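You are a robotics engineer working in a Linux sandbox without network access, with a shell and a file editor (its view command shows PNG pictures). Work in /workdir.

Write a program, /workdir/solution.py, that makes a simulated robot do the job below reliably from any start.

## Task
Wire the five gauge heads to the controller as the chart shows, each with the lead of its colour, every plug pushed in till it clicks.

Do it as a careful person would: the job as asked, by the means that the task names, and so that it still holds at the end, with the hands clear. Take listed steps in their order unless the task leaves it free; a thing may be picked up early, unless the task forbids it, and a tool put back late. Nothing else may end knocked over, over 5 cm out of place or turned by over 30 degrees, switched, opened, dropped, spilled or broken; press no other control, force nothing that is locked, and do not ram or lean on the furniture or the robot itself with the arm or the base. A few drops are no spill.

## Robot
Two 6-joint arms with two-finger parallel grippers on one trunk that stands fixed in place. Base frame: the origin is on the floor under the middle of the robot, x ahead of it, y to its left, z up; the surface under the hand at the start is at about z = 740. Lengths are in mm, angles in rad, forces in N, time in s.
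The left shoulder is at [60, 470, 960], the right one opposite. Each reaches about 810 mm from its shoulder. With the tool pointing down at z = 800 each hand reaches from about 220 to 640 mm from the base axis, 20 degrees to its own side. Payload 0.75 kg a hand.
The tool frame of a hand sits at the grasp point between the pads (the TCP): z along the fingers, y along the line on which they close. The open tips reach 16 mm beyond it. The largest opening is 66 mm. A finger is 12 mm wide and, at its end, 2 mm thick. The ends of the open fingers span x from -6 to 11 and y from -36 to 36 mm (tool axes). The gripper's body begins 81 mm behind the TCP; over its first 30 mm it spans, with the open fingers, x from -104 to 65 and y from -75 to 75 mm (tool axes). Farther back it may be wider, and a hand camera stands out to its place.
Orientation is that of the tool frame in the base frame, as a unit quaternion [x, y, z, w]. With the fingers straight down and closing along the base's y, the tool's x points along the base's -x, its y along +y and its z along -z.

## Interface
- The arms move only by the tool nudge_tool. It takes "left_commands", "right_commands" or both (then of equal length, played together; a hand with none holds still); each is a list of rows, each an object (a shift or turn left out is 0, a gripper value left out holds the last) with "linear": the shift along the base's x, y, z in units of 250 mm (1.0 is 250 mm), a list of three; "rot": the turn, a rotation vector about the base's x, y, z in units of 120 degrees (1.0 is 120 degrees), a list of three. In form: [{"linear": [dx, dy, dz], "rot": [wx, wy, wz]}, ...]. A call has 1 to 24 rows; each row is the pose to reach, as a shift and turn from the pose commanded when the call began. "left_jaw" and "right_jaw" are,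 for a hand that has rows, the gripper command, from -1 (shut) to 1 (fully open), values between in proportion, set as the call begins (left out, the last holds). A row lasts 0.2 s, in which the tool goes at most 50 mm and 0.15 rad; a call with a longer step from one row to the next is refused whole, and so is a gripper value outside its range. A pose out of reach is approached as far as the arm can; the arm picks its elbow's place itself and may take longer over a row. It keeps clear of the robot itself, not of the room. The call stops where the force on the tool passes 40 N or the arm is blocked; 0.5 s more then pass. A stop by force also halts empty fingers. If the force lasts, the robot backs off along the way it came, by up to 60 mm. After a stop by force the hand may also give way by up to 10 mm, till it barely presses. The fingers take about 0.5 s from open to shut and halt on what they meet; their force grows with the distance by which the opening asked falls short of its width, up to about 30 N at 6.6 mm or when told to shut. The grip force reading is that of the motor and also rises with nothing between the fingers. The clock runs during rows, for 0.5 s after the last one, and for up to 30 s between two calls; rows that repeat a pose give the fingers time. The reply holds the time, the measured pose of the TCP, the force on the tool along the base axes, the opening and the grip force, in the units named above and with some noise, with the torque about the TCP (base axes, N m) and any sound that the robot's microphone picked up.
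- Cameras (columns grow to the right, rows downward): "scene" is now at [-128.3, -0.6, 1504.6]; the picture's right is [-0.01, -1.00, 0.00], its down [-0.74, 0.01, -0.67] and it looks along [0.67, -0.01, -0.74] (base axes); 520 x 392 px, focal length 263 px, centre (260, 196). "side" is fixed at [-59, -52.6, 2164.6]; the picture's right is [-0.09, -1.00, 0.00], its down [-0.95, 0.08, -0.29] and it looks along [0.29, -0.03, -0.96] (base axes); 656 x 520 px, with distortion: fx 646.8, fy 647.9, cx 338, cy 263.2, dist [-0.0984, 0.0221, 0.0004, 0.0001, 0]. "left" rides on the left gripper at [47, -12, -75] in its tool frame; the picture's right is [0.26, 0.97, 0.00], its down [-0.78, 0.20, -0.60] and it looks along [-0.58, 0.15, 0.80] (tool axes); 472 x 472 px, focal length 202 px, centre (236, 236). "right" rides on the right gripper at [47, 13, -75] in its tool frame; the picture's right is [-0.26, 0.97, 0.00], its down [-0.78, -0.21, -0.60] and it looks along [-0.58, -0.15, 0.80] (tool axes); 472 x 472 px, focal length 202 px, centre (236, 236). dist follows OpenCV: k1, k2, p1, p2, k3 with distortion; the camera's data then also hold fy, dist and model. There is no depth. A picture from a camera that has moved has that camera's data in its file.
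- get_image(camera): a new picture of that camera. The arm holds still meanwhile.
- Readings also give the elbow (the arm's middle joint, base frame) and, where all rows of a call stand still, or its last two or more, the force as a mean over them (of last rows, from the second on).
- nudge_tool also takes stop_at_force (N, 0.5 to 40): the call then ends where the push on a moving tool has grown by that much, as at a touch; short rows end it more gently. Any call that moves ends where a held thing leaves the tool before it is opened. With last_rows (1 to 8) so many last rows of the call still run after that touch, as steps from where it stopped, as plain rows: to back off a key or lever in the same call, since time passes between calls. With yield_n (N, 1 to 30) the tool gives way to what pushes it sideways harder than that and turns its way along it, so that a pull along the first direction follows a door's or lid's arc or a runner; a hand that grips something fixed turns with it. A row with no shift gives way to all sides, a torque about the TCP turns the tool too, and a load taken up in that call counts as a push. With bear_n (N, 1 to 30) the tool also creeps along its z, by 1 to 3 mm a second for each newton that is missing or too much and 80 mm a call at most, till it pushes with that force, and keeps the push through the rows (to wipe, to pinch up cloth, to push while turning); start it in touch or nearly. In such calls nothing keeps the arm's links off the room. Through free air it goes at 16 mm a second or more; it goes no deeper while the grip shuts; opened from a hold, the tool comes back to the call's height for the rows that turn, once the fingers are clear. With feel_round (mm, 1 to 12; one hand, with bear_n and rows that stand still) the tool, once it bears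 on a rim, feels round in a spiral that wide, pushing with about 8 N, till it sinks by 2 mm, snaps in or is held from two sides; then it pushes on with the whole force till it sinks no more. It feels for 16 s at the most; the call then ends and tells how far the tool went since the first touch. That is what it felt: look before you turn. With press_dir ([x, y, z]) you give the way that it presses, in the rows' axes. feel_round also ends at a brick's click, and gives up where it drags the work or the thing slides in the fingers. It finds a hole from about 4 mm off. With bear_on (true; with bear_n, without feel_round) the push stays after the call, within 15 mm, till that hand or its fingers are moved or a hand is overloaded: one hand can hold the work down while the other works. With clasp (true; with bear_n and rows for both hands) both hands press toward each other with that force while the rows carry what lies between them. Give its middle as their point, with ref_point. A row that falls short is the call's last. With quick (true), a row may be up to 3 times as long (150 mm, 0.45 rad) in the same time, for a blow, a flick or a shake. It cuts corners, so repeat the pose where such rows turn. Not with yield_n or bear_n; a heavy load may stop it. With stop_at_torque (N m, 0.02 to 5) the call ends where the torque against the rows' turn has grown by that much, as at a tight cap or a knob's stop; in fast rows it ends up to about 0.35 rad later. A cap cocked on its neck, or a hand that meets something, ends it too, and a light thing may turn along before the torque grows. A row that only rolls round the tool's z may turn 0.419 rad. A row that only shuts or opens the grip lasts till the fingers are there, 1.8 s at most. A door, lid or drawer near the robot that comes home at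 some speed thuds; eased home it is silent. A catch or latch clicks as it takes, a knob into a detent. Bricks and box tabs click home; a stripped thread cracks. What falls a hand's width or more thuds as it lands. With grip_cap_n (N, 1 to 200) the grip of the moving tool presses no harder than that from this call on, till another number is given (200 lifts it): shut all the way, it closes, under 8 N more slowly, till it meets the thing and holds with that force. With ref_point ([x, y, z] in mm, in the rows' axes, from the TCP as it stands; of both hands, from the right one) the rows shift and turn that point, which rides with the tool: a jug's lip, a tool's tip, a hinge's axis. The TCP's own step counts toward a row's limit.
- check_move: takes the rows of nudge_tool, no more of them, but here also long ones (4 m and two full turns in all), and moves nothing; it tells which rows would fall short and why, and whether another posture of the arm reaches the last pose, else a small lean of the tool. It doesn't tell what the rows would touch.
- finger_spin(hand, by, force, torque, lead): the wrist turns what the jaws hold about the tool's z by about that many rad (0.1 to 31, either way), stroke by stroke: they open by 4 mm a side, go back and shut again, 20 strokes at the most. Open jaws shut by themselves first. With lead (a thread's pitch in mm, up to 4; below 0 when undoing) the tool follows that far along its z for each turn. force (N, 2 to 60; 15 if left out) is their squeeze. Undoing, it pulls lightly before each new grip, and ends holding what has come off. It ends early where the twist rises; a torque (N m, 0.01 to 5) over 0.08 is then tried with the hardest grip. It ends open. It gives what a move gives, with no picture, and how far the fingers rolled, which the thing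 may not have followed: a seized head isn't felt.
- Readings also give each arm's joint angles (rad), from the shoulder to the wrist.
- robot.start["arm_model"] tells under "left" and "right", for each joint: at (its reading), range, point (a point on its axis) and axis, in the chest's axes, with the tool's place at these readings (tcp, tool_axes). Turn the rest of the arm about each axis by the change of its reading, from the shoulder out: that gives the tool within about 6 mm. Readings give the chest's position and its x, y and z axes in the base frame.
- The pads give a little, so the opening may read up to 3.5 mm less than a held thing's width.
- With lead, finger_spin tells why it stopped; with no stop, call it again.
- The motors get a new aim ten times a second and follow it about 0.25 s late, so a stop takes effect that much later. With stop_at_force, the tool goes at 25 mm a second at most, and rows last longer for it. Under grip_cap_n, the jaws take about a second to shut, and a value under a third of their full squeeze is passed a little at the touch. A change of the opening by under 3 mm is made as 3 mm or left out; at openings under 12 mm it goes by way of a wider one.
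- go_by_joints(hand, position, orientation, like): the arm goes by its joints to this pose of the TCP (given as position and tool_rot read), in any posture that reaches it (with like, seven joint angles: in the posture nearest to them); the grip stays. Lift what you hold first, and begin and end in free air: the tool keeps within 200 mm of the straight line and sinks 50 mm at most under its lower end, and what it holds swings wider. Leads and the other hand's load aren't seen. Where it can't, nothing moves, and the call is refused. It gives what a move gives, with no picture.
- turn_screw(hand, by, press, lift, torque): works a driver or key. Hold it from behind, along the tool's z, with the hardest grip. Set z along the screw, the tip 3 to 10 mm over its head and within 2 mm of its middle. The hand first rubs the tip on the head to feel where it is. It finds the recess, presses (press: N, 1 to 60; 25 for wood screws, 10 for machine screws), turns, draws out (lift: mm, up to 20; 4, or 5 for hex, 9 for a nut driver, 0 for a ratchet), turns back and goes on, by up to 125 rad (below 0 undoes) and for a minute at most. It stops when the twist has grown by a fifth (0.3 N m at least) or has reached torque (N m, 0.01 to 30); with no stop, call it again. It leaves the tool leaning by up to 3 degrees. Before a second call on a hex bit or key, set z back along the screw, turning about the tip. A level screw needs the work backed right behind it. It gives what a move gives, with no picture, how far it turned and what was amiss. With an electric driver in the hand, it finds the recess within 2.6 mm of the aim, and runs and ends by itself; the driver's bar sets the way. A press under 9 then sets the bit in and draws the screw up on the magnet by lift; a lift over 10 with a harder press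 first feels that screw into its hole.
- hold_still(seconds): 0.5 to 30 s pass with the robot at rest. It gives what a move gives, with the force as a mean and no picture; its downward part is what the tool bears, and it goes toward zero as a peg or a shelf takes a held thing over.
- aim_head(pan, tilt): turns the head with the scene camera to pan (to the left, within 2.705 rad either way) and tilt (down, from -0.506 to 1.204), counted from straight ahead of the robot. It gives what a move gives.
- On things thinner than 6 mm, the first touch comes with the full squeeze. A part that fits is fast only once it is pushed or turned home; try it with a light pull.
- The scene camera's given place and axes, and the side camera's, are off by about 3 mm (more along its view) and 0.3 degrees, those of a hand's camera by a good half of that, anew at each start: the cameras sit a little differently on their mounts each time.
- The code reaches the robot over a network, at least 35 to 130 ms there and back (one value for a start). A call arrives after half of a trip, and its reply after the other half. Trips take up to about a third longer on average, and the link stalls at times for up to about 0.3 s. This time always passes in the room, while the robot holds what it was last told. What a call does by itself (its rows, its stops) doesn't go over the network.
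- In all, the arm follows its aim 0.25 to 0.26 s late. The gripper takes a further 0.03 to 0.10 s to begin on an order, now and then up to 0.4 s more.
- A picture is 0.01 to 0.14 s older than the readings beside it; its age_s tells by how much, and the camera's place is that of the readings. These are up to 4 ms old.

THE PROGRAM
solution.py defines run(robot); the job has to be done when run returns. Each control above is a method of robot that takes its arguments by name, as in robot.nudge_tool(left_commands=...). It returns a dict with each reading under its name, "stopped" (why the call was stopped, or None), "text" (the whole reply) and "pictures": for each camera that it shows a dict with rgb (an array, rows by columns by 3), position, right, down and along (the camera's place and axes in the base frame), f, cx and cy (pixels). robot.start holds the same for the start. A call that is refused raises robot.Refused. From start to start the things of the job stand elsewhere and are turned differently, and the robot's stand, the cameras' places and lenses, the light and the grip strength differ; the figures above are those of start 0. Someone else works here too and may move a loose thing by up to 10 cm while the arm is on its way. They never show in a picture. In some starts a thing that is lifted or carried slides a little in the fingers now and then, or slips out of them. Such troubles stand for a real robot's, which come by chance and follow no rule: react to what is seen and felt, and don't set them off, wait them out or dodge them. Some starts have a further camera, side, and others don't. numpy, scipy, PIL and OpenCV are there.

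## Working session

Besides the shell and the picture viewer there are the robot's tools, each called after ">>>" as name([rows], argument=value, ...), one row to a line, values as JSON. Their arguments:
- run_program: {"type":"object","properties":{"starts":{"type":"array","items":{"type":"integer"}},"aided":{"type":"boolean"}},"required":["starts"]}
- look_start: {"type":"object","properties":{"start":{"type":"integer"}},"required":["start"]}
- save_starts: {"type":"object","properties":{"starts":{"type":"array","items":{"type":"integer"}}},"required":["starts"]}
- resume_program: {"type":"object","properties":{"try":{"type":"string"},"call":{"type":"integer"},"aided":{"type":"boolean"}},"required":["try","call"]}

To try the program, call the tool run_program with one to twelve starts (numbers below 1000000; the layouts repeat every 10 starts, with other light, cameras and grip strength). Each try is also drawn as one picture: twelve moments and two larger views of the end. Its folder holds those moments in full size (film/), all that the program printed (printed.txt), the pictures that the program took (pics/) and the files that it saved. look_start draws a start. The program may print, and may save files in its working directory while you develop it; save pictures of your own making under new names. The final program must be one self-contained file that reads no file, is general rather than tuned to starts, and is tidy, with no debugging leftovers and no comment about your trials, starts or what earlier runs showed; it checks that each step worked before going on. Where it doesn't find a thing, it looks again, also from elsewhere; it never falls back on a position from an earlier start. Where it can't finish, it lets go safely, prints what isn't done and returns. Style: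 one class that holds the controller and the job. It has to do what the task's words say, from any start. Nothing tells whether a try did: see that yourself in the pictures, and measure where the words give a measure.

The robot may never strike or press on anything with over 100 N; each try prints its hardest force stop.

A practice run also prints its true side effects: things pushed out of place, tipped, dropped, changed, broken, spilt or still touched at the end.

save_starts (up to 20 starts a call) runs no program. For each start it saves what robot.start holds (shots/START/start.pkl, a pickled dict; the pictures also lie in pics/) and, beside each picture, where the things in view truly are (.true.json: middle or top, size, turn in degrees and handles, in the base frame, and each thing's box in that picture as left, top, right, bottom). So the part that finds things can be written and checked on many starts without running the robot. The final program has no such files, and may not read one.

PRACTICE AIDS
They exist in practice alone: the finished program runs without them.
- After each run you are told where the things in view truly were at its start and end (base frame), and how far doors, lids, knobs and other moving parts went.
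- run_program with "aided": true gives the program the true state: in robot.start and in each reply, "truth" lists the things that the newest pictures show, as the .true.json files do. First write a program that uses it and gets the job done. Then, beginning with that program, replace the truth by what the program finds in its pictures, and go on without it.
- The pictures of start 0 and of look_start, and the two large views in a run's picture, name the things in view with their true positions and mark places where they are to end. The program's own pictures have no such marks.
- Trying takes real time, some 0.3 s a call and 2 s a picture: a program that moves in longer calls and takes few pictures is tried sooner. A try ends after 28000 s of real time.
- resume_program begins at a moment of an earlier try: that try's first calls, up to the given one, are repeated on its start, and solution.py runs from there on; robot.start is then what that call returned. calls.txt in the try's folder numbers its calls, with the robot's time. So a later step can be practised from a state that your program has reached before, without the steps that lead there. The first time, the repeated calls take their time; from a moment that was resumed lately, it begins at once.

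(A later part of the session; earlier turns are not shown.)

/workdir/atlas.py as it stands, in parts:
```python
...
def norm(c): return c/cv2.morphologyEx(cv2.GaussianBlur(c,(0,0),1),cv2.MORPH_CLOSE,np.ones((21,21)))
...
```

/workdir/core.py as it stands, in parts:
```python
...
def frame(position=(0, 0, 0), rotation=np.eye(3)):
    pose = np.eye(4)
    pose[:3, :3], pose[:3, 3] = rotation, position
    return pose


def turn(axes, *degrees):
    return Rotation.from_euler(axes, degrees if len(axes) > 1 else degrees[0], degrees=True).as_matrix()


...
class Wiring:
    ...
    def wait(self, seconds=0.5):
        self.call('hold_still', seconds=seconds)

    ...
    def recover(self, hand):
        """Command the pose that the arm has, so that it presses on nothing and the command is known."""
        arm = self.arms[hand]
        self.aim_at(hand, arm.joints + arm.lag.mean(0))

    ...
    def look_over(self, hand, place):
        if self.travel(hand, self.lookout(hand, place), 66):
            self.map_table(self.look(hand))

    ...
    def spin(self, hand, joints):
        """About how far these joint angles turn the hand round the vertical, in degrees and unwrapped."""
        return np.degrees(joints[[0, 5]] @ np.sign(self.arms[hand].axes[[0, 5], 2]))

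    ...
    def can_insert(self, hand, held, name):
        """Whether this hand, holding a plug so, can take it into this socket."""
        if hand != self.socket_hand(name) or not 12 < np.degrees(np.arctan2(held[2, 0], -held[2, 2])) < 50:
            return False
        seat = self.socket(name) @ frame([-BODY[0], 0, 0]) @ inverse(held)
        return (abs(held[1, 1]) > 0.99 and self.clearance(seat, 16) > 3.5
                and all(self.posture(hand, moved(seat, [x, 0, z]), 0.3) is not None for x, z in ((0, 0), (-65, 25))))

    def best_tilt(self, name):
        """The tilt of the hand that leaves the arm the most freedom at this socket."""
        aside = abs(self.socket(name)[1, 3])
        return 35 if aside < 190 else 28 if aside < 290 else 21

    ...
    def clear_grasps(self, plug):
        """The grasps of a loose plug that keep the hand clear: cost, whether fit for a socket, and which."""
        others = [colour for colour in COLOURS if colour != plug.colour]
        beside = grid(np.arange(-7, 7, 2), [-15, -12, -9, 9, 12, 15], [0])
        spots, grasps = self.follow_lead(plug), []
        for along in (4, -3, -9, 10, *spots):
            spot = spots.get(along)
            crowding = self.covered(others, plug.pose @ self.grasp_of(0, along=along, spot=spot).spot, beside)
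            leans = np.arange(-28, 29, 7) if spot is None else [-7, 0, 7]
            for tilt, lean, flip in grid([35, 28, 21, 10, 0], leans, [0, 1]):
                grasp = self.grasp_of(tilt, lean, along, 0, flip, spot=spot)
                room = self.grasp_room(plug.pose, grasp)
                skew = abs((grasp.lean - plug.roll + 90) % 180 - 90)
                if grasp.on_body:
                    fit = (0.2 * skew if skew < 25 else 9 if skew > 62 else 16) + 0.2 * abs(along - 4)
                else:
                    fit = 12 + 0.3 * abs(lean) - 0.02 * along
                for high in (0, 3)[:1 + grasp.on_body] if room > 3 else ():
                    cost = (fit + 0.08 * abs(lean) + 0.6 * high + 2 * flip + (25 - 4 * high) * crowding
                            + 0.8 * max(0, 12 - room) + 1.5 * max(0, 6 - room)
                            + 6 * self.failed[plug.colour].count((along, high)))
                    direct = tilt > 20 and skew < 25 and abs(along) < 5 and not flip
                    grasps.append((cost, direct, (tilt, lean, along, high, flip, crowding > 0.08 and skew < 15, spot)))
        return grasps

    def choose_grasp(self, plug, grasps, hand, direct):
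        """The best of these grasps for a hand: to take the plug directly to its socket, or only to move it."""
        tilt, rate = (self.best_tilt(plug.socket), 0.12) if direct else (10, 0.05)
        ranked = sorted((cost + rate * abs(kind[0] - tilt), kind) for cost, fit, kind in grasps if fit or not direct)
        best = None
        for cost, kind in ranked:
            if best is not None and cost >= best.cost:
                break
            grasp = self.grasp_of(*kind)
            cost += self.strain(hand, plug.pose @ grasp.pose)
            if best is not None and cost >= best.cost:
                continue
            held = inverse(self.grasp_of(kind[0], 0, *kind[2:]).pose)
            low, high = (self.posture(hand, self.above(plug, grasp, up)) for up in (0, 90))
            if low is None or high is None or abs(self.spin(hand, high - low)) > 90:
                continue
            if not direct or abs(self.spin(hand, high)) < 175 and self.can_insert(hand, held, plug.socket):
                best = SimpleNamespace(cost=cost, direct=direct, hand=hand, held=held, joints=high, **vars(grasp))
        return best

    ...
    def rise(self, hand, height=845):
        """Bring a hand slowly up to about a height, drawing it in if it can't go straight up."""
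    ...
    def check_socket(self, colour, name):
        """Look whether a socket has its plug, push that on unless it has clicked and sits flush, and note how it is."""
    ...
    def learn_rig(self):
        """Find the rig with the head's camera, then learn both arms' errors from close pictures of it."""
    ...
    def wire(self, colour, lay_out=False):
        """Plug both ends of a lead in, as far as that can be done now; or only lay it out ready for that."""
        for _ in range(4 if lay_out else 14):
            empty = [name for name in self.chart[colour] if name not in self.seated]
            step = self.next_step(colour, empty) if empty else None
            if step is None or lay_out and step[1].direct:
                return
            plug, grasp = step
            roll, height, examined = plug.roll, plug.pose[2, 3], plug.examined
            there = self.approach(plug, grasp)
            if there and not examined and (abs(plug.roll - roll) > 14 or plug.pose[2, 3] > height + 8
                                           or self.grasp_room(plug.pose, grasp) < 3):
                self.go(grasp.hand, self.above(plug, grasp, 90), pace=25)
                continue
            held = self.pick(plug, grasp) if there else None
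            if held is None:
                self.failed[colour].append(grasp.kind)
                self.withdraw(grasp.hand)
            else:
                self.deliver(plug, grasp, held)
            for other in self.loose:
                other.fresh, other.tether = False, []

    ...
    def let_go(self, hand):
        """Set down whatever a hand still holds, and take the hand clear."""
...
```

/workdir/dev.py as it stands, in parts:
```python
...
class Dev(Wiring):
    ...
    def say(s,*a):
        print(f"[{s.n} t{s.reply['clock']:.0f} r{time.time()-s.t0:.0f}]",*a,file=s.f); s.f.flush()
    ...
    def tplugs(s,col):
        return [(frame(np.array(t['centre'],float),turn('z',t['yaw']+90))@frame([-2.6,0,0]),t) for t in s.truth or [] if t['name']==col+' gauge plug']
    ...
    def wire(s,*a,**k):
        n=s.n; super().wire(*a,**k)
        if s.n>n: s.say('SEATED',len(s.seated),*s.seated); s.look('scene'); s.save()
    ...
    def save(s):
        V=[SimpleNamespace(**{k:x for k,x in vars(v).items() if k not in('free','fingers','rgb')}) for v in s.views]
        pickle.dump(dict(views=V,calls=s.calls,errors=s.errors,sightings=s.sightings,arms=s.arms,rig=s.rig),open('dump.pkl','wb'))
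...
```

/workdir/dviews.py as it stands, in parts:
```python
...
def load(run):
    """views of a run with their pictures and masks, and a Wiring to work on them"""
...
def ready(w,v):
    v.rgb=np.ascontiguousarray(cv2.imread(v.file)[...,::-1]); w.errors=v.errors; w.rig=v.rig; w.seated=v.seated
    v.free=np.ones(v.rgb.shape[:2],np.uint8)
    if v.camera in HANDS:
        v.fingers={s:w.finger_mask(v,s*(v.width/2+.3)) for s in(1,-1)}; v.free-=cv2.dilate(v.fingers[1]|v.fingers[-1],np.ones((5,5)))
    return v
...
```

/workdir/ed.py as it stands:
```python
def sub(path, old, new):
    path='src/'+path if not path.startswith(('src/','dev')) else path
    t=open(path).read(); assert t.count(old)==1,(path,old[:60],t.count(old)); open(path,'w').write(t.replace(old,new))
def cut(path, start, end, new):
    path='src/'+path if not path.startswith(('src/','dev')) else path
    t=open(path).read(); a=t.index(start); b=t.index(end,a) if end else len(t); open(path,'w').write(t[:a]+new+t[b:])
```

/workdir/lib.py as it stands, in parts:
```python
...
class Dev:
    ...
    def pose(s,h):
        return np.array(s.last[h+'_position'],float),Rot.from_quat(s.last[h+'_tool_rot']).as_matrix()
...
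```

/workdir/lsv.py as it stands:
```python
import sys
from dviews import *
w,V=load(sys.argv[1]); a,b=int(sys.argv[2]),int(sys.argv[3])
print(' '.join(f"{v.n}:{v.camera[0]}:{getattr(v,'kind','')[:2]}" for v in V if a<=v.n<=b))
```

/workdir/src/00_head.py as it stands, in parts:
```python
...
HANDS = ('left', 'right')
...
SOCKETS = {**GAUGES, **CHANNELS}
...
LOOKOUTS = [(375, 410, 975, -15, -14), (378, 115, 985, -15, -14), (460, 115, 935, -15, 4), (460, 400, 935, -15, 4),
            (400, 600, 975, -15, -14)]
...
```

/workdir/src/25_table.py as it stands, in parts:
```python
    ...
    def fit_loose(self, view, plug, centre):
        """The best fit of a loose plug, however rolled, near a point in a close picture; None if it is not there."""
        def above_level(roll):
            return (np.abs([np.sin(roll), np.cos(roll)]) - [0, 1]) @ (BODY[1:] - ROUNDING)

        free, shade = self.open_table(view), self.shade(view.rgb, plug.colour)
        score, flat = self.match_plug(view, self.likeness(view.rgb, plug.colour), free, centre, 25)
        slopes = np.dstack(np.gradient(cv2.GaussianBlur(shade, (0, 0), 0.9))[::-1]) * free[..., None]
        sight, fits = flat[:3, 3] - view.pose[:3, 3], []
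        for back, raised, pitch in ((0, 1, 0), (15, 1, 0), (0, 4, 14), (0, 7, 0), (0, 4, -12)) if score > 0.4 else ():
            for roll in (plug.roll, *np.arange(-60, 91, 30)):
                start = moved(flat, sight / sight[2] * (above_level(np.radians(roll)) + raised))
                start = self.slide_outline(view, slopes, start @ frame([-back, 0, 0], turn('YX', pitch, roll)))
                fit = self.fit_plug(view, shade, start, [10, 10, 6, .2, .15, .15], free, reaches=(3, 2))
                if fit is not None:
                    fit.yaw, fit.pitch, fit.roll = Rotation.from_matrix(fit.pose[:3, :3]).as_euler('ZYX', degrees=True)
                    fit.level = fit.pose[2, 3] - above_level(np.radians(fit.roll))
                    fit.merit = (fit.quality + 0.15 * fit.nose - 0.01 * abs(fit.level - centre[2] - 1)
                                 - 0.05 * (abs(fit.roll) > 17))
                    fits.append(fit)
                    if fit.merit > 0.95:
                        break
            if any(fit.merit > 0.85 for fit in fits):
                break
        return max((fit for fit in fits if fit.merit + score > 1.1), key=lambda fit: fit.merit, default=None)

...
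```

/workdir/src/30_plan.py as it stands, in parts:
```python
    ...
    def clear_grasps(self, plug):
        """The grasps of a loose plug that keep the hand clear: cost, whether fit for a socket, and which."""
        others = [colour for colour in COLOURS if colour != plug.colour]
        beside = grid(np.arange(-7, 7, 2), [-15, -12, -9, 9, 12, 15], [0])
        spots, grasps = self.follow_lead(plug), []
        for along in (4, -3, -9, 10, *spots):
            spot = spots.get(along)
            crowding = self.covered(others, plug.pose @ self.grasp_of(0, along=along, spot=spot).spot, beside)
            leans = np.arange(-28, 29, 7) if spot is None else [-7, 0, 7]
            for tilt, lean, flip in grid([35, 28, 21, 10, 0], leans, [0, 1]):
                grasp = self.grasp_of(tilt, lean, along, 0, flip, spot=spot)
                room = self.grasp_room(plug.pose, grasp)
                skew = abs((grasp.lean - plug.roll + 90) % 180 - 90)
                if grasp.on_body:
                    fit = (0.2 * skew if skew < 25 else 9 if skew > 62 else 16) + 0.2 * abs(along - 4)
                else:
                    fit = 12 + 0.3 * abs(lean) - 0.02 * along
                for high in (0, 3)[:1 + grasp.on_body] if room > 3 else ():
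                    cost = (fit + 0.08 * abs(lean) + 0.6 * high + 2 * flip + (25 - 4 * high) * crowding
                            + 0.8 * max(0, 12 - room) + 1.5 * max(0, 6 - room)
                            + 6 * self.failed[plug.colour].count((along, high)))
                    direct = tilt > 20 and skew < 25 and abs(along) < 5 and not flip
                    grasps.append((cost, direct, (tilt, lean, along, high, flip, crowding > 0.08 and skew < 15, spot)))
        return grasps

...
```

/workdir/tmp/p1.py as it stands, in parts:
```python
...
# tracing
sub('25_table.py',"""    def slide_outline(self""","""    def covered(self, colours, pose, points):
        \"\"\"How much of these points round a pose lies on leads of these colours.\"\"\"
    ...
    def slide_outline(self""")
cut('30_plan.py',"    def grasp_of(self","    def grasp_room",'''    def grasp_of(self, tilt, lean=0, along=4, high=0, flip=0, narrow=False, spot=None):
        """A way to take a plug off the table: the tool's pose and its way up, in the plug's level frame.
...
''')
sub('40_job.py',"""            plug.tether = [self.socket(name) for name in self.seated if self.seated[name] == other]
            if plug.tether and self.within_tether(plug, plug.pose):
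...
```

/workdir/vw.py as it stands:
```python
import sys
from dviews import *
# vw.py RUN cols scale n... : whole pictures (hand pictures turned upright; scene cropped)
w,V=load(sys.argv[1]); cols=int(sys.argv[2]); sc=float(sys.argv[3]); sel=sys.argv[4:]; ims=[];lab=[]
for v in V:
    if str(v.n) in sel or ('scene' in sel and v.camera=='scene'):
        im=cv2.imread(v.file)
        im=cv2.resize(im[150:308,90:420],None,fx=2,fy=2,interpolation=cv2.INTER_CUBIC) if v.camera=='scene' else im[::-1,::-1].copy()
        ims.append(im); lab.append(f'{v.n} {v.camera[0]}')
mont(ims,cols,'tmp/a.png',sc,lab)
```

```bash
cd /workdir && python - <<'E'
from ed import *
sub('30_plan.py',"""            leans = np.arange""","""            misses = [3 + 3 * (failed == along) for failed in self.failed[plug.colour] if (failed > -22) == (spot is None)]
            leans = np.arange""") if 0 else None
E
cat > e13.py <<'E'
CHART={'red': ('A', 'CH2'), 'blue': ('B', 'CH4'), 'yellow': ('C', 'CH1'), 'green': ('D', 'CH5'), 'white': ('E', 'CH3')}
def run(robot):
    t=robot.start['clock']; n=138 if t>1000 else 130
    w=Dev(SimpleNamespace(start=pickle.load(open(f'/workdir/shots/{n}/start.pkl','rb')))); w.trace=[]; w.robot=robot; w.reply=robot.start
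    w.chart=CHART; w.wait()
    colours={name:c for c in CHART for name in CHART[c]}
    try:
        w.seated={k:colours[k] for k in (['C'] if n==130 else set(SOCKETS)-{'CH2','B'})}; w.home=set(w.seated)
        for h in HANDS: w.recover(h); w.rise(h)
        w.learn_rig()
        for h in HANDS:
            for p in LOOKOUTS[1:4]: w.look_over(h,p)
        for c in (['yellow'] if n==130 else ['red','blue']): w.wire(c)
        for name in sorted(w.seated,key=SOCKETS.get): w.check_socket(colours[name],name)
        for h in HANDS: w.let_go(h)
    except Exception: w.say(traceback.format_exc()); print('ERR')
    w.say('END',w.seated); print(len(w.seated),len(w.home)); w.save()
E
python build.py dev.py e13.py; sed -n '236,241p;289,293p' runs/024_start130/calls.txt | cut -c1-120; sed -n '974,980p' runs/024_start138/calls.txt | cut -c1-120
```

```text
236 326.0 s nudge_tool
237 326.8 s nudge_tool
238 327.9 s hold_still
239 327.9 s get_image
240 333.4 s nudge_tool
241 334.4 s nudge_tool
289 409.0 s nudge_tool
290 410.0 s hold_still
291 410.2 s get_image
292 411.8 s get_image
293 414.0 s nudge_tool
974 1196.0 s hold_still
975 1196.0 s get_image
976 1199.8 s nudge_tool
977 1202.3 s nudge_tool
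978 1203.4 s hold_still
979 1203.5 s get_image
980 1208.1 s nudge_tool
```

>>> resume_program(try="024_start130", call=238, aided=true)

```text
start 130: the program ran to its end; ended at 508 s after 146 calls; force stops 0; side effects: none; picture: runs/026_start130/film.png
truly, at the start (base frame, mm): red gauge lead middle [399.0, -229.0, 743.0]; red gauge plug middle [351.0, 44.0, 747.0], turned 10.0 degrees; red gauge plug middle [448.0, -501.0, 747.0], turned -170.0 degrees; blue gauge lead middle [239.0, -144.0, 743.0]; blue gauge plug middle [224.0, 132.0, 747.0], turned 3.0 degrees; blue gauge plug middle [254.0, -421.0, 747.0], turned -177.0 degrees; yellow gauge lead middle [427.0, -234.0, 746.0]; yellow gauge plug middle [235.0, -250.0, 750.0], turned 134.0 degrees; yellow gauge plug middle [527.0, -442.0, 747.0], turned -173.0 degrees; green gauge lead middle [456.0, -19.0, 743.0]; green gauge plug middle [452.0, 256.0, 747.0], turned 5.0 degrees; green gauge plug middle [456.0, -295.0, 747.0], turned -176.0 degrees; white gauge lead middle [288.0, 23.0, 743.0]; white gauge plug middle [287.0, 299.0, 747.0], turned 0.0 degrees; white gauge plug middle [288.0, -254.0, 747.0], turned -180.0 degrees
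truly, at the end (base frame, mm): red gauge lead middle [361.0, -52.0, 743.0]; red gauge plug middle [319.0, 220.0, 747.0], turned 1.0 degrees; red gauge plug middle [418.0, -321.0, 747.0], turned -171.0 degrees; blue gauge lead middle [239.0, -145.0, 743.0]; blue gauge plug middle [224.0, 132.0, 747.0], turned 3.0 degrees; blue gauge plug middle [254.0, -421.0, 747.0], turned -177.0 degrees; yellow gauge lead middle [377.0, -37.0, 769.0]; yellow gauge plug middle [503.0, 60.0, 795.0], turned -90.0 degrees; yellow gauge plug middle [502.0, -26.0, 795.0], turned -90.0 degrees; green gauge lead middle [345.0, -360.0, 747.0]; green gauge plug middle [429.0, -99.0, 747.0], turned -12.0 degrees; green gauge plug middle [272.0, -624.0, 747.0], turned 174.0 degrees; white gauge lead middle [297.0, -186.0, 743.0]; white gauge plug middle [293.0, 90.0, 747.0], turned 3.0 degrees; white gauge plug middle [295.0, -463.0, 747.0], turned 179.0 degrees; box file middle [756.0, 520.0, 920.0], turned -90.0 degrees
2 2
```

>>> resume_program(try="024_start130", call=290, aided=true)

```text
start 130: the program ran to its end; ended at 591 s after 157 calls; force stops 3, the hardest at 40 N; side effects: none; picture: runs/027_start130/film.png
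truly, at the start (base frame, mm): red gauge lead middle [399.0, -229.0, 743.0]; red gauge plug middle [351.0, 44.0, 747.0], turned 10.0 degrees; red gauge plug middle [448.0, -501.0, 747.0], turned -170.0 degrees; blue gauge lead middle [239.0, -144.0, 743.0]; blue gauge plug middle [224.0, 132.0, 747.0], turned 3.0 degrees; blue gauge plug middle [254.0, -421.0, 747.0], turned -177.0 degrees; yellow gauge lead middle [427.0, -234.0, 746.0]; yellow gauge plug middle [235.0, -250.0, 750.0], turned 134.0 degrees; yellow gauge plug middle [527.0, -442.0, 747.0], turned -173.0 degrees; green gauge lead middle [456.0, -19.0, 743.0]; green gauge plug middle [452.0, 256.0, 747.0], turned 5.0 degrees; green gauge plug middle [456.0, -295.0, 747.0], turned -176.0 degrees; white gauge lead middle [288.0, 23.0, 743.0]; white gauge plug middle [287.0, 299.0, 747.0], turned 0.0 degrees; white gauge plug middle [288.0, -254.0, 747.0], turned -180.0 degrees
truly, at the end (base frame, mm): red gauge lead middle [361.0, -52.0, 743.0]; red gauge plug middle [319.0, 220.0, 747.0], turned 1.0 degrees; red gauge plug middle [418.0, -321.0, 747.0], turned -171.0 degrees; blue gauge lead middle [239.0, -145.0, 743.0]; blue gauge plug middle [224.0, 132.0, 747.0], turned 3.0 degrees; blue gauge plug middle [254.0, -421.0, 747.0], turned -177.0 degrees; yellow gauge lead middle [374.0, -30.0, 765.0]; yellow gauge plug middle [503.0, 60.0, 795.0], turned -90.0 degrees; yellow gauge plug middle [502.0, -26.0, 795.0], turned -90.0 degrees; green gauge lead middle [345.0, -360.0, 747.0]; green gauge plug middle [429.0, -98.0, 747.0], turned -13.0 degrees; green gauge plug middle [272.0, -624.0, 747.0], turned 174.0 degrees; white gauge lead middle [292.0, -187.0, 743.0]; white gauge plug middle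 [293.0, 90.0, 747.0], turned -1.0 degrees; white gauge plug middle [295.0, -463.0, 747.0], turned 179.0 degrees; box file middle [756.0, 520.0, 920.0], turned -90.0 degrees
2 2
```

>>> resume_program(try="024_start138", call=978, aided=true)

```text
start 138: the program ran to its end; ended at 2159 s after 672 calls; force stops 4, the hardest at 40 N; side effects: none; picture: runs/028_start138/film.png
truly, at the start (base frame, mm): red gauge lead middle [415.0, -61.0, 748.0]; red gauge plug middle [470.0, 206.0, 747.0], turned -1.0 degrees; red gauge plug middle [336.0, -326.0, 749.0], turned 166.0 degrees; blue gauge lead middle [264.0, -78.0, 744.0]; blue gauge plug middle [306.0, 194.0, 747.0], turned -6.0 degrees; blue gauge plug middle [254.0, -351.0, 747.0], turned -175.0 degrees; yellow gauge lead middle [424.0, 50.0, 743.0]; yellow gauge plug middle [420.0, 325.0, 747.0], turned 0.0 degrees; yellow gauge plug middle [426.0, -224.0, 747.0], turned 174.0 degrees; green gauge lead middle [356.0, 55.0, 743.0]; green gauge plug middle [354.0, 332.0, 747.0], turned 0.0 degrees; green gauge plug middle [356.0, -222.0, 747.0], turned 179.0 degrees; white gauge lead middle [270.0, -54.0, 743.0]; white gauge plug middle [267.0, 218.0, 747.0], turned -5.0 degrees; white gauge plug middle [291.0, -325.0, 747.0], turned 175.0 degrees; wiring chart middle [744.0, 26.0, 873.0], turned -86.0 degrees
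truly, at the end (base frame, mm): red gauge lead middle [391.0, 37.0, 770.0]; red gauge plug middle [502.0, 249.0, 795.0], turned -88.0 degrees; red gauge plug middle [360.0, -183.0, 763.0], turned 156.0 degrees; blue gauge lead middle [430.0, 93.0, 771.0]; blue gauge plug middle [513.0, 187.0, 751.0], turned -144.0 degrees; blue gauge plug middle [502.0, -102.0, 795.0], turned -92.0 degrees; yellow gauge lead middle [377.0, 119.0, 763.0]; yellow gauge plug middle [503.0, 110.0, 795.0], turned -90.0 degrees; yellow gauge plug middle [502.0, 24.0, 795.0], turned -90.0 degrees; green gauge lead middle [371.0, -151.0, 764.0]; green gauge plug middle [502.0, -144.0, 795.0], turned -91.0 degrees; green gauge plug middle [502.0, -230.0, 795.0], turned -90.0 degrees; white gauge lead middle [367.0, -175.0, 767.0]; white gauge plug middle [502.0, -59.0, 795.0], turned -92.0 degrees; white gauge plug middle [502.0, -300.0, 795.0], turned -90.0 degrees; box file middle [756.0, 570.0, 920.0], turned -90.0 degrees
8 8
```

```bash
cd /workdir && for r in 026_start130 027_start130 028_start138; do echo == $r; grep -e PLAN -e LAID -e "close " -e STOP -e MISSED -e FAILED -e HEARD -e TETHER -e CLICKED -e "grip .* 0 ->" -e Trace runs/$r/log.txt | cut -c1-175; done
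```

```text
== 026_start130
[65 t407 r113] PLAN yellow CH1 (523,-395,-66 r0) right move tilt 10 lean 21 along 10 high 0 flip 1 open 25 cost 9.2
[69 t414 r122] close True q0.82 [ 522.7 -396.3  751.8] [-67.7  -2.5   0.1] truth [(array([ 517. , -393.6,  747. ]), -67.0, 90, [740.0, 754.0])]
[72 t418 r128] grip right 0 -> 0.0 at [ 525.  -410.1  766.6] F [-8.2, -0.2, 5.4]
[78 t427 r140] PLAN yellow CH1 (536,-387,-60 r0) right move tilt 35 lean 0 along -182 high 0 flip 0 open 19 cost 18.5
[82 t434 r148] close True lead [ 454.7 -224.7  747. ] [-65.1   0.    0. ] shift [-1.81 -0.84]
[85 t438 r155] grip right 0 -> 2.4 at [ 449.6 -216.3  758.1] F [-10.4, -9.8, 5.8]
[90 t444 r176] LAID yellow [ 420. -400.  747.] [-75.   0.   0.]
[95 t451 r189] PLAN yellow CH1 (480,-373,-49 r0) right direct tilt 35 lean 7 along 4 high 0 flip 0 open 25 cost 2.0
[99 t458 r198] close True q0.92 [ 476.6 -372.5  751.4] [-46.5  10.6  -0. ] truth [(array([ 472.2, -374.1,  749. ]), -47.0, 80, [738.0, 761.0])]
[102 t462 r202] grip right 0 -> 15.0 at [ 473.3 -368.6  762.2] F [-9.5, -5.3, 7.5]
[133 t490 r278] CLICKED [0.  0.5] -3.2(-0.3,-0.2) -3.2(-0.2,-0.3) | -0.7(0.5,0.7) -0.6(0.5,0.7) 0.7(0.4,0.6) 1.3(0.6,0.8) 3.8 4.9 5.0 5.4 5.8 9.6! 10.4 10.0
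== 027_start130
[65 t489 r117] PLAN yellow CH1 (533,-384,-58 r0) right move tilt 28 lean 0 along -182 high 0 flip 0 open 19 cost 16.8
[69 t496 r127] close True lead [ 450.9 -222.6  747. ] [-62.6   0.    0. ] shift [-0.89 -0.46]
[73 t500 r135] grip right 0 -> 3.1 at [ 446.7 -215.9  757.7] F [0.1, -0.9, 7.5]
[78 t507 r156] LAID yellow [ 420. -400.  747.] [-75.   0.   0.]
[83 t514 r169] PLAN yellow CH1 (478,-375,-50 r0) right direct tilt 35 lean 7 along 4 high 0 flip 0 open 25 cost 2.0
[87 t521 r178] close True q0.97 [ 475.1 -373.8  751.5] [-47.8  12.9  -0.3] truth [(array([ 470.3, -376.1,  749. ]), -48.0, 80, [738.0, 761.0])]
[91 t526 r185] grip right 0 -> 15.0 at [ 470.8 -370.5  763.1] F [7.5, 3.6, -3.9]
[115 t549 r248] MISSED [0.  0.5] -5.1 -4.3(-0.0,0.9) | -2.4(0.2,-0.2) -2.1(0.2,-0.3) -1.5(0.4,-0.3) -0.7(0.6,-0.2) -0.5(0.6,-0.2) -0.6(0.5,-0.2)
[138 t568 r300] STOP stopped (right hand): the force on the tool passed its limit at 40 N (the readings are fro [array([457., 402., 942.]), array([491., -25., 810.])]
[140 t570 r305] STOP stopped (right hand): the force on the tool passed its limit at 40 N (the readings are fro [array([457., 402., 942.]), array([491., -25., 810.])]
[143 t573 r312] STOP stopped (right hand): the force on the tool passed its limit at 40 N (the readings are fro [array([457., 402., 941.]), array([496., -26., 811.])]
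[144 t574 r313] CLICKED [0.  0.5] -8.0 -6.5 | -3.1(-0.2,-0.1) -1.2(0.6,0.5) -1.1(0.6,0.5) -0.1(0.2,0.5) 0.3(0.5,0.5) 2.6 3.9 4.2 4.6 4.8S 5.0 4.9S 5.4 5.7 9.8!S 10.0
== 028_start138
[65 t1285 r129] PLAN red CH2 (488,-36,32 r0) right move tilt 10 lean 0 along -82 high 0 flip 0 open 19 cost 13.6
[69 t1292 r138] close True lead [423.3 -86.4 747. ] [36.6  0.   0. ] shift [0. 0.]
[75 t1299 r166] grip right 0 -> 3.3 at [421.1 -89.  757.1] F [11.1, 12.1, 0.1]
[80 t1308 r217] LAID red [ 340. -180.  747.] [-90.   0.   0.]
[83 t1314 r237] HEARD thud
[211 t1494 r518] PLAN red CH2 (364,-154,-87 r0) right direct tilt 35 lean 0 along 4 high 0 flip 0 open 28 cost 0.0
[215 t1501 r529] close False q0.31 [ 355.8 -153.7  760.3] [-57.5  13.9 -22.7] truth [(array([ 360.4, -158.8,  760. ]), 238.0, 53, [736.0, 785.0])]
[218 t1505 r542] close False q0.30 [ 363.3 -152.7  769.2] [-56.   -7.1  31.4] truth [(array([ 360.4, -158.8,  760. ]), 238.0, 53, [736.0, 785.0])]
[345 t1692 r831] PLAN red CH2 (360,-162,-80 r0) right direct tilt 35 lean 0 along -3 high 0 flip 0 open 28 cost 1.4
[349 t1700 r843] close True q0.54 [ 356.7 -161.7  755.6] [-74.7  16.3 -26.7] truth [(array([ 360.4, -158.8,  760. ]), 238.0, 53, [736.0, 785.0])]
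[350 t1703 r846] PLAN red CH2 (357,-162,-75 r-27) right direct tilt 35 lean -21 along -3 high 0 flip 0 open 25 cost 4.2
[354 t1708 r858] close False q0.28 [ 356.  -162.   754.4] [-52.3  17.3 -15.1] truth [(array([ 361.3, -158.7,  760. ]), 240.0, 54, [736.0, 784.0])]
[357 t1711 r875] close True q0.95 [ 360.5 -155.8  761.9] [-76.6  36.9  59.5] truth [(array([ 360.3, -158.8,  760. ]), 239.0, 54, [736.0, 784.0])]
[363 t1726 r907] grip right 0 -> 13.2 at [ 362.1 -143.7  769.9] F [7.4, 8.6, -2.4]
[364 t1727 r917] TRAVEL FAILED right [ 356.4 -138.6  848.2] [103.4  71.9 180. ] None
[370 t1738 r955] LAID red [ 360.5 -155.8  747. ] [-76.6   0.    0. ]
[407 t1789 r1039] PLAN red CH2 (381,-158,-96 r0) right direct tilt 35 lean 0 along 4 high 3 flip 0 open 28 cost 1.8
[411 t1796 r1050] close True q0.47 [ 373.3 -165.7  748.9] [-61.9  10.8 -52.3] truth [(array([ 378.8, -158.5,  759. ]), 251.0, 57, [736.0, 782.0])]
[412 t1800 r1054] PLAN red CH2 (373,-166,-62 r-52) right direct tilt 21 lean -28 along 4 high 3 flip 0 open 25 cost 18.7
[416 t1804 r1064] close True q0.62 [ 378.1 -164.6  749.6] [-82.5  21.5 -55.5] truth [(array([ 378.8, -158.5,  759. ]), 252.0, 57, [736.0, 782.0])]
[417 t1806 r1070] GO FAILED right [ 431.9 -157.8  935. ] [ 107.9   18.4 -150.6]
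[417 t1806 r1070] GO FAILED right [ 431.9 -157.8  935. ] [ 107.9   18.4 -150.6]
[453 t1855 r1148] PLAN red CH2 (381,-158,-97 r0) right direct tilt 35 lean 0 along -3 high 3 flip 0 open 28 cost 3.3
[457 t1862 r1159] close True q0.58 [ 375.7 -168.4  748.5] [-74.   18.6  12.7] truth [(array([ 378.8, -158.5,  759. ]), 252.0, 57, [736.0, 782.0])]
[462 t1870 r1186] grip right 0 -> 13.9 at [ 370.9 -157.5  761.9] F [8.7, 11.8, -1.8]
[465 t1872 r1201] TETHER red ['CH3', 'E']
[471 t1879 r1237] LAID red [ 380. -180.  747.] [-74.   0.   0.]
[509 t1928 r1317] PLAN red CH2 (378,-162,-92 r0) right direct tilt 35 lean 0 along -3 high 3 flip 0 open 28 cost 3.2
[513 t1935 r1327] close True q0.71 [ 375.7 -164.9  753. ] [-76.5  23.7 -57.4] truth [(array([ 376.5, -162.4,  757. ]), 260.0, 61, [736.0, 779.0])]
[514 t1938 r1331] PLAN red CH2 (376,-165,-76 r-57) right move tilt 10 lean 7 along 10 high 0 flip 0 open 25 cost 10.8
[518 t1943 r1338] close True q0.93 [ 375.8 -160.6  758.8] [-84.6  28.5  30.9] truth [(array([ 376.5, -162.4,  757. ]), 260.0, 61, [736.0, 779.0])]
[523 t1949 r1348] grip right 0 -> 18.7 at [ 375.7 -166.8  766.2] F [-10.4, -12.7, 4.3]
[560 t2000 r1431] PLAN red CH2 (379,-155,-93 r0) right direct tilt 35 lean 0 along -3 high 3 flip 0 open 28 cost 3.2
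[564 t2008 r1443] close True q0.73 [ 372.4 -173.9  747.1] [-68.4  15.1 -58.2] truth [(array([ 375.6, -162.5,  758. ]), 256.0, 60, [736.0, 780.0])]
[565 t2011 r1448] PLAN red CH2 (372,-174,-68 r-58) right move tilt 10 lean 7 along -9 high 0 flip 0 open 25 cost 12.2
[569 t2016 r1455] close True q0.96 [ 374.5 -159.9  760.1] [-82.5  30.7  37.5] truth [(array([ 375.6, -162.5,  758. ]), 256.0, 60, [736.0, 780.0])]
[572 t2021 r1465] grip right 0 -> 19.1 at [ 372.  -148.9  768.1] F [-9.5, -11.2, 4.3]
[578 t2030 r1483] PLAN red CH2 (375,-166,-76 r0) right direct tilt 35 lean 0 along -3 high 3 flip 0 open 28 cost 3.2
[582 t2038 r1494] close True q0.72 [ 374.9 -162.2  755. ] [-87.9  22.2  36.1] truth [(array([ 373.7, -162.5,  758. ]), 255.0, 61, [736.0, 780.0])]
[583 t2040 r1498] PLAN red CH2 (375,-162,-88 r36) right direct tilt 35 lean 14 along -3 high 3 flip 0 open 25 cost 8.7
[587 t2045 r1506] close True q0.76 [ 374.2 -160.7  756.6] [-87.   25.   36.7] truth [(array([ 373.7, -162.5,  758. ]), 255.0, 61, [736.0, 780.0])]
[590 t2050 r1516] grip right 0 -> 15.2 at [ 370.9 -148.5  767.4] F [-9.7, -14.6, 5.0]
[597 t2059 r1557] LAID red [ 380. -200.  747.] [-75.   0.   0.]
[639 t2115 r1650] PLAN red CH2 (365,-189,-108 r0) right direct tilt 35 lean 0 along -3 high 0 flip 0 open 28 cost 7.4
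[643 t2125 r1663] close True q0.93 [ 361.3 -178.3  763.4] [-95.9  24.5  33.9] truth [(array([ 361.1, -180.6,  763. ]), 246.0, 64, [742.0, 784.0])]
[645 t2128 r1666] PLAN blue None
```

```bash
cd /workdir && python lsv.py 028_start138 60 220 | cut -c1-500; python vw.py 028_start138 4 0.8 65 69 81 211 215 357 518 643
```

```text
62:r:su 65:r:su 69:r:le 81:s: 85:r:su 88:r:su 91:r:su 94:r:su 97:l:su 100:l:su 104:r:su 107:l:su 110:l:su 113:l:su 116:r:su 119:r:su 122:r:su 125:r:su 128:r:su 131:r:su 135:l:su 139:r:su 142:r:su 146:l:su 150:r:su 154:l:su 158:r:su 161:r:su 164:l:su 167:l:su 171:r:su 174:l:su 178:r:su 181:r:su 184:r:su 187:l:su 190:l:su 193:l:su 196:l:su 199:l:su 202:l:su 205:l:su 208:l:su 211:l:su 215:r:cl 218:r:cl
```

View /workdir/tmp/a.png

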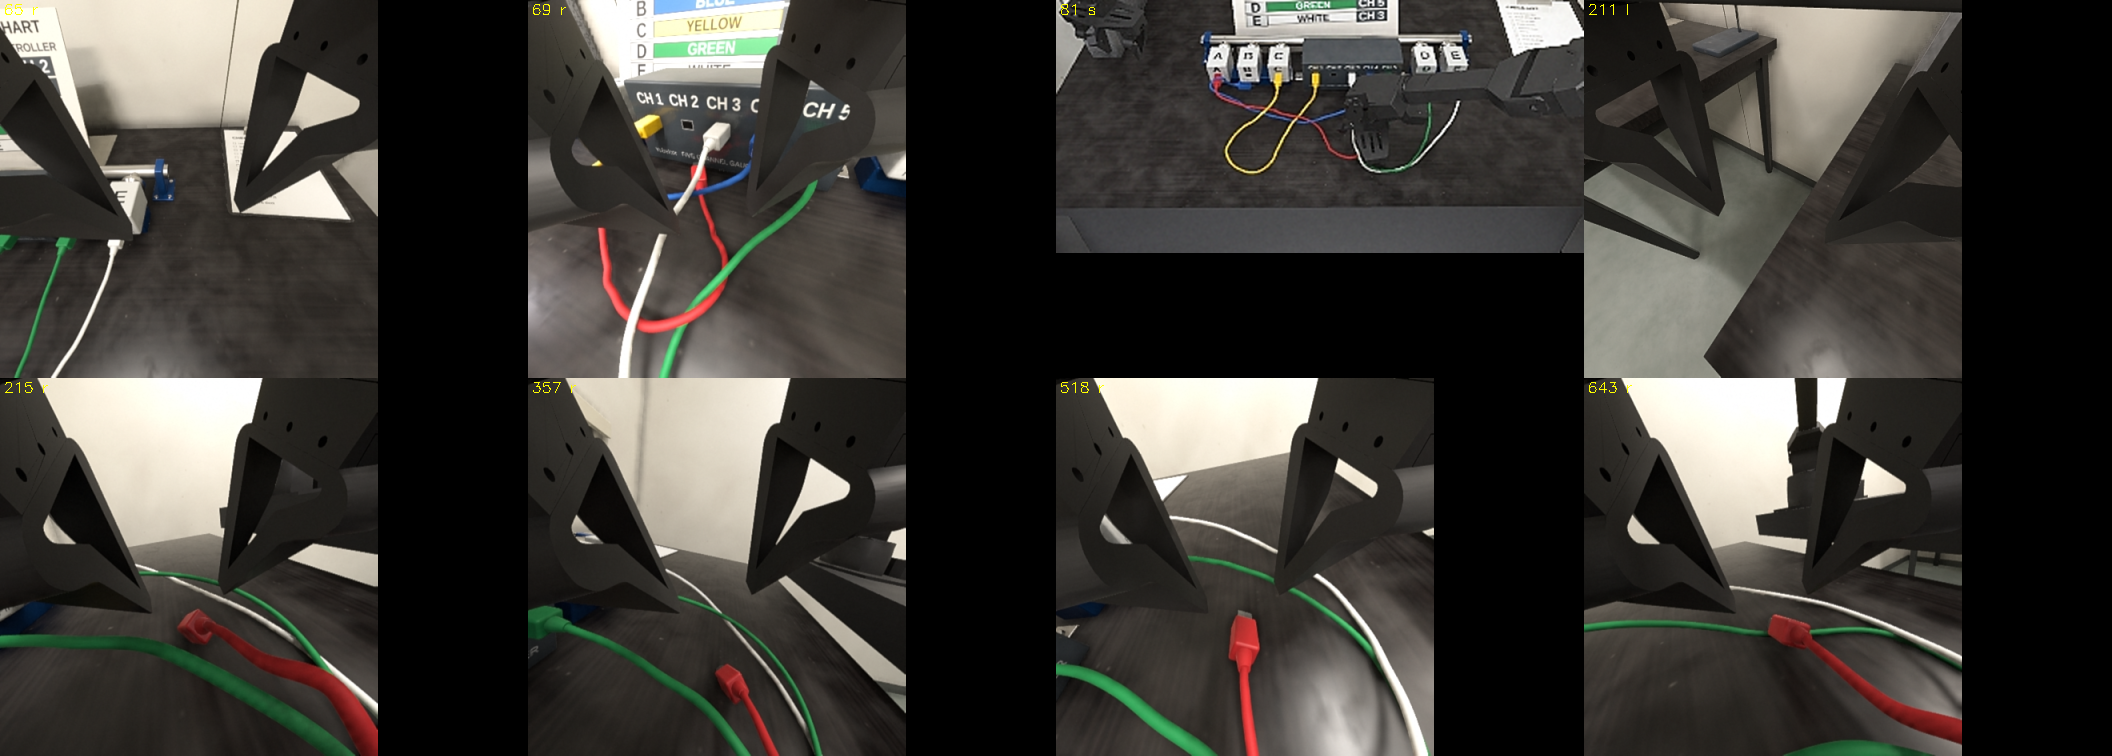

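```bash
cd /workdir && python - <<'E'
from ed import *
sub('30_plan.py',"direct = tilt > 20 and skew < 25 and abs(along) < 5 and not flip","direct = 18 < tilt + plug.pitch < 43 and skew < 25 and abs(along) < 5 and not flip")
sub('30_plan.py',"""        tilt, rate = (self.best_tilt(plug.socket), 0.12) if direct else (10, 0.05)
        ranked = sorted((cost + rate * abs(kind[0] - tilt), kind) for cost, fit, kind in grasps if fit or not direct)
""","""        tilt, rate = (self.best_tilt(plug.socket), 0.12) if direct else (10, 0.05)
        ranked = sorted((cost + rate * abs(kind[0] + plug.pitch - tilt), kind) for cost, fit, kind in grasps
                        if fit or not direct)
""")
sub('30_plan.py',"""            if not direct or abs(self.spin(hand, high)) < 175 and self.can_insert(hand, held, plug.socket):
""","""            pitched = held @ frame(rotation=turn('y', plug.pitch))
            if not direct or abs(self.spin(hand, high)) < 175 and self.can_insert(hand, pitched, plug.socket):
""")
sub('40_job.py',"""(abs(plug.roll - roll) > 14 or plug.pose[2, 3] > height + 8
                                           or self.grasp_room""","""(max(abs(plug.roll - roll), abs(plug.pitch)) > 14
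                                           or plug.pose[2, 3] > height + 8 or self.grasp_room""")
E
python build.py dev.py e13.py; awk 'length>120' core.py; grep -n "def wire(self" -A 24 core.py; sed -n 1,3p runs/028_start138/calls.txt | cut -c1-100; wc -l runs/028_start138/calls.txt
```

```text
1576:    def wire(self, colour, lay_out=False):
1577-        """Plug both ends of a lead in, as far as that can be done now; or only lay it out ready for that."""
1578-        for _ in range(4 if lay_out else 14):
1579-            empty = [name for name in self.chart[colour] if name not in self.seated]
1580-            step = self.next_step(colour, empty) if empty else None
1581-            if step is None or lay_out and step[1].direct:
1582-                return
1583-            plug, grasp = step
1584-            roll, height, examined = plug.roll, plug.pose[2, 3], plug.examined
1585-            there = self.approach(plug, grasp)
1586-            if there and not examined and (max(abs(plug.roll - roll), abs(plug.pitch)) > 14
1587-                                           or plug.pose[2, 3] > height + 8 or self.grasp_room(plug.pose, grasp) < 3):
1588-                self.go(grasp.hand, self.above(plug, grasp, 90), pace=25)
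1589-                continue
1590-            held = self.pick(plug, grasp) if there else None
1591-            if held is None:
1592-                self.failed[colour].append(grasp.kind)
1593-                self.withdraw(grasp.hand)
1594-            else:
1595-                self.deliver(plug, grasp, held)
1596-            for other in self.loose:
1597-                other.fresh, other.tether = False, []
1598-
1599-    def deliver(self, plug, grasp, held):
1600-        """Put the held plug into its socket, or else lay it where it can be taken better."""
1 0.8 s go_by_joints
2 3.0 s nudge_tool
3 3.8 s go_by_joints
1650 runs/028_start138/calls.txt
```

```bash
cd /workdir && python - <<'E'
from ed import *
sub('25_table.py',"""        for back, raised, pitch in ((0, 1, 0), (15, 1, 0), (0, 4, 14), (0, 7, 0), (0, 4, -12)) if score > 0.4 else ():
""","""        starts = (0, 1, 0), (15, 1, 0), (0, 4, 14), (0, 7, 0), (0, 4, -12), (0, 12, 30), (10, 12, 30)
        for back, raised, pitch in starts if score > 0.4 else ():
""")
E
python build.py dev.py e13.py; cat > t44.py <<'E'
import sys,time
from dviews import *
w,V=load(sys.argv[1])
for v in V:
    if getattr(v,'kind','')!='close': continue
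    ready(w,v); p=SimpleNamespace(colour=v.colour,pose=v.expected.copy(),roll=0,pitch=0,seen_from=v.pose[:3,3]); t=time.time()
    f=w.fit_loose(v,p,p.pose[:3,3]); T=min(tplugs(v,v.colour),key=lambda a:np.linalg.norm(a[1][:3,3]-p.pose[:3,3]),default=None)
    print(v.n,None if f is None else f"m{f.merit:.2f} {f.pose[:3,3].round()} y{f.yaw:.0f} p{f.pitch:.0f} r{f.roll:.0f}",'| true',T and (T[1][:3,3].round().tolist(),T[2]['yaw']+90,90-T[2]['tilt']),'%.1fs'%(time.time()-t))
E
python t44.py 028_start138
```

```text
215 m0.58 [ 359. -155.  762.] y-76 p38 r60 | true ([360.0, -159.0, 760.0], 238.0, 37) 2.3s
218 m0.88 [ 360. -156.  762.] y-75 p38 r61 | true ([360.0, -159.0, 760.0], 238.0, 37) 1.7s
349 m0.80 [ 359. -151.  766.] y-79 p37 r58 | true ([360.0, -159.0, 760.0], 238.0, 37) 1.9s
354 None | true ([361.0, -159.0, 760.0], 240.0, 36) 2.2s
357 m0.90 [ 360. -156.  762.] y-77 p37 r60 | true ([360.0, -159.0, 760.0], 239.0, 36) 1.8s
411 m0.85 [ 379. -155.  761.] y-88 p34 r35 | true ([379.0, -159.0, 759.0], 251.0, 33) 1.9s
416 m0.81 [ 379. -156.  760.] y-90 p33 r32 | true ([379.0, -159.0, 759.0], 252.0, 33) 1.9s
457 m0.83 [ 379. -156.  760.] y-90 p34 r31 | true ([379.0, -159.0, 759.0], 252.0, 33) 1.9s
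513 m0.86 [ 377. -159.  759.] y-85 p29 r30 | true ([376.0, -162.0, 757.0], 260.0, 29) 1.7s
518 m0.87 [ 376. -161.  759.] y-85 p28 r31 | true ([376.0, -162.0, 757.0], 260.0, 29) 0.4s
564 m0.83 [ 376. -159.  759.] y-82 p29 r37 | true ([376.0, -162.0, 758.0], 256.0, 30) 1.9s
569 m0.94 [ 374. -160.  760.] y-82 p31 r37 | true ([376.0, -162.0, 758.0], 256.0, 30) 1.1s
582 m0.84 [ 374. -161.  758.] y-84 p30 r39 | true ([374.0, -162.0, 758.0], 255.0, 29) 1.9s
587 m0.89 [ 373. -159.  759.] y-84 p30 r38 | true ([374.0, -162.0, 758.0], 255.0, 29) 1.6s
643 m0.93 [ 362. -177.  764.] y-97 p26 r36 | true ([361.0, -181.0, 763.0], 246.0, 26) 1.8s
```

>>> resume_program(try="028_start138", call=1062, aided=true)

```text
start 138: the program ran to its end; ended at 2096 s after 594 calls; force stops 1, the hardest at 40 N; side effects: none; picture: runs/029_start138/film.png
truly, at the start (base frame, mm): red gauge lead middle [415.0, -61.0, 748.0]; red gauge plug middle [470.0, 206.0, 747.0], turned -1.0 degrees; red gauge plug middle [336.0, -326.0, 749.0], turned 166.0 degrees; blue gauge lead middle [264.0, -78.0, 744.0]; blue gauge plug middle [306.0, 194.0, 747.0], turned -6.0 degrees; blue gauge plug middle [254.0, -351.0, 747.0], turned -175.0 degrees; yellow gauge lead middle [424.0, 50.0, 743.0]; yellow gauge plug middle [420.0, 325.0, 747.0], turned 0.0 degrees; yellow gauge plug middle [426.0, -224.0, 747.0], turned 174.0 degrees; green gauge lead middle [356.0, 55.0, 743.0]; green gauge plug middle [354.0, 332.0, 747.0], turned 0.0 degrees; green gauge plug middle [356.0, -222.0, 747.0], turned 179.0 degrees; white gauge lead middle [270.0, -54.0, 743.0]; white gauge plug middle [267.0, 218.0, 747.0], turned -5.0 degrees; white gauge plug middle [291.0, -325.0,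 747.0], turned 175.0 degrees; wiring chart middle [744.0, 26.0, 873.0], turned -86.0 degrees
truly, at the end (base frame, mm): red gauge lead middle [390.0, 137.0, 760.0]; red gauge plug middle [436.0, 356.0, 747.0], turned -78.0 degrees; red gauge plug middle [502.0, -18.0, 795.0], turned 90.0 degrees; blue gauge lead middle [385.0, 150.0, 774.0]; blue gauge plug middle [502.0, 180.0, 795.0], turned -90.0 degrees; blue gauge plug middle [449.0, -24.0, 750.0], turned -37.0 degrees; yellow gauge lead middle [384.0, 129.0, 765.0]; yellow gauge plug middle [502.0, 110.0, 795.0], turned -90.0 degrees; yellow gauge plug middle [502.0, 24.0, 795.0], turned -90.0 degrees; green gauge lead middle [412.0, -103.0, 771.0]; green gauge plug middle [502.0, -144.0, 795.0], turned -91.0 degrees; green gauge plug middle [502.0, -230.0, 795.0], turned -90.0 degrees; white gauge lead middle [390.0, -136.0, 768.0]; white gauge plug middle [502.0, -59.0, 795.0], turned -93.0 degrees; white gauge plug middle [502.0, -300.0, 795.0], turned -91.0 degrees; box file middle [756.0, 570.0, 920.0], turned -90.0 degrees
8 8
```

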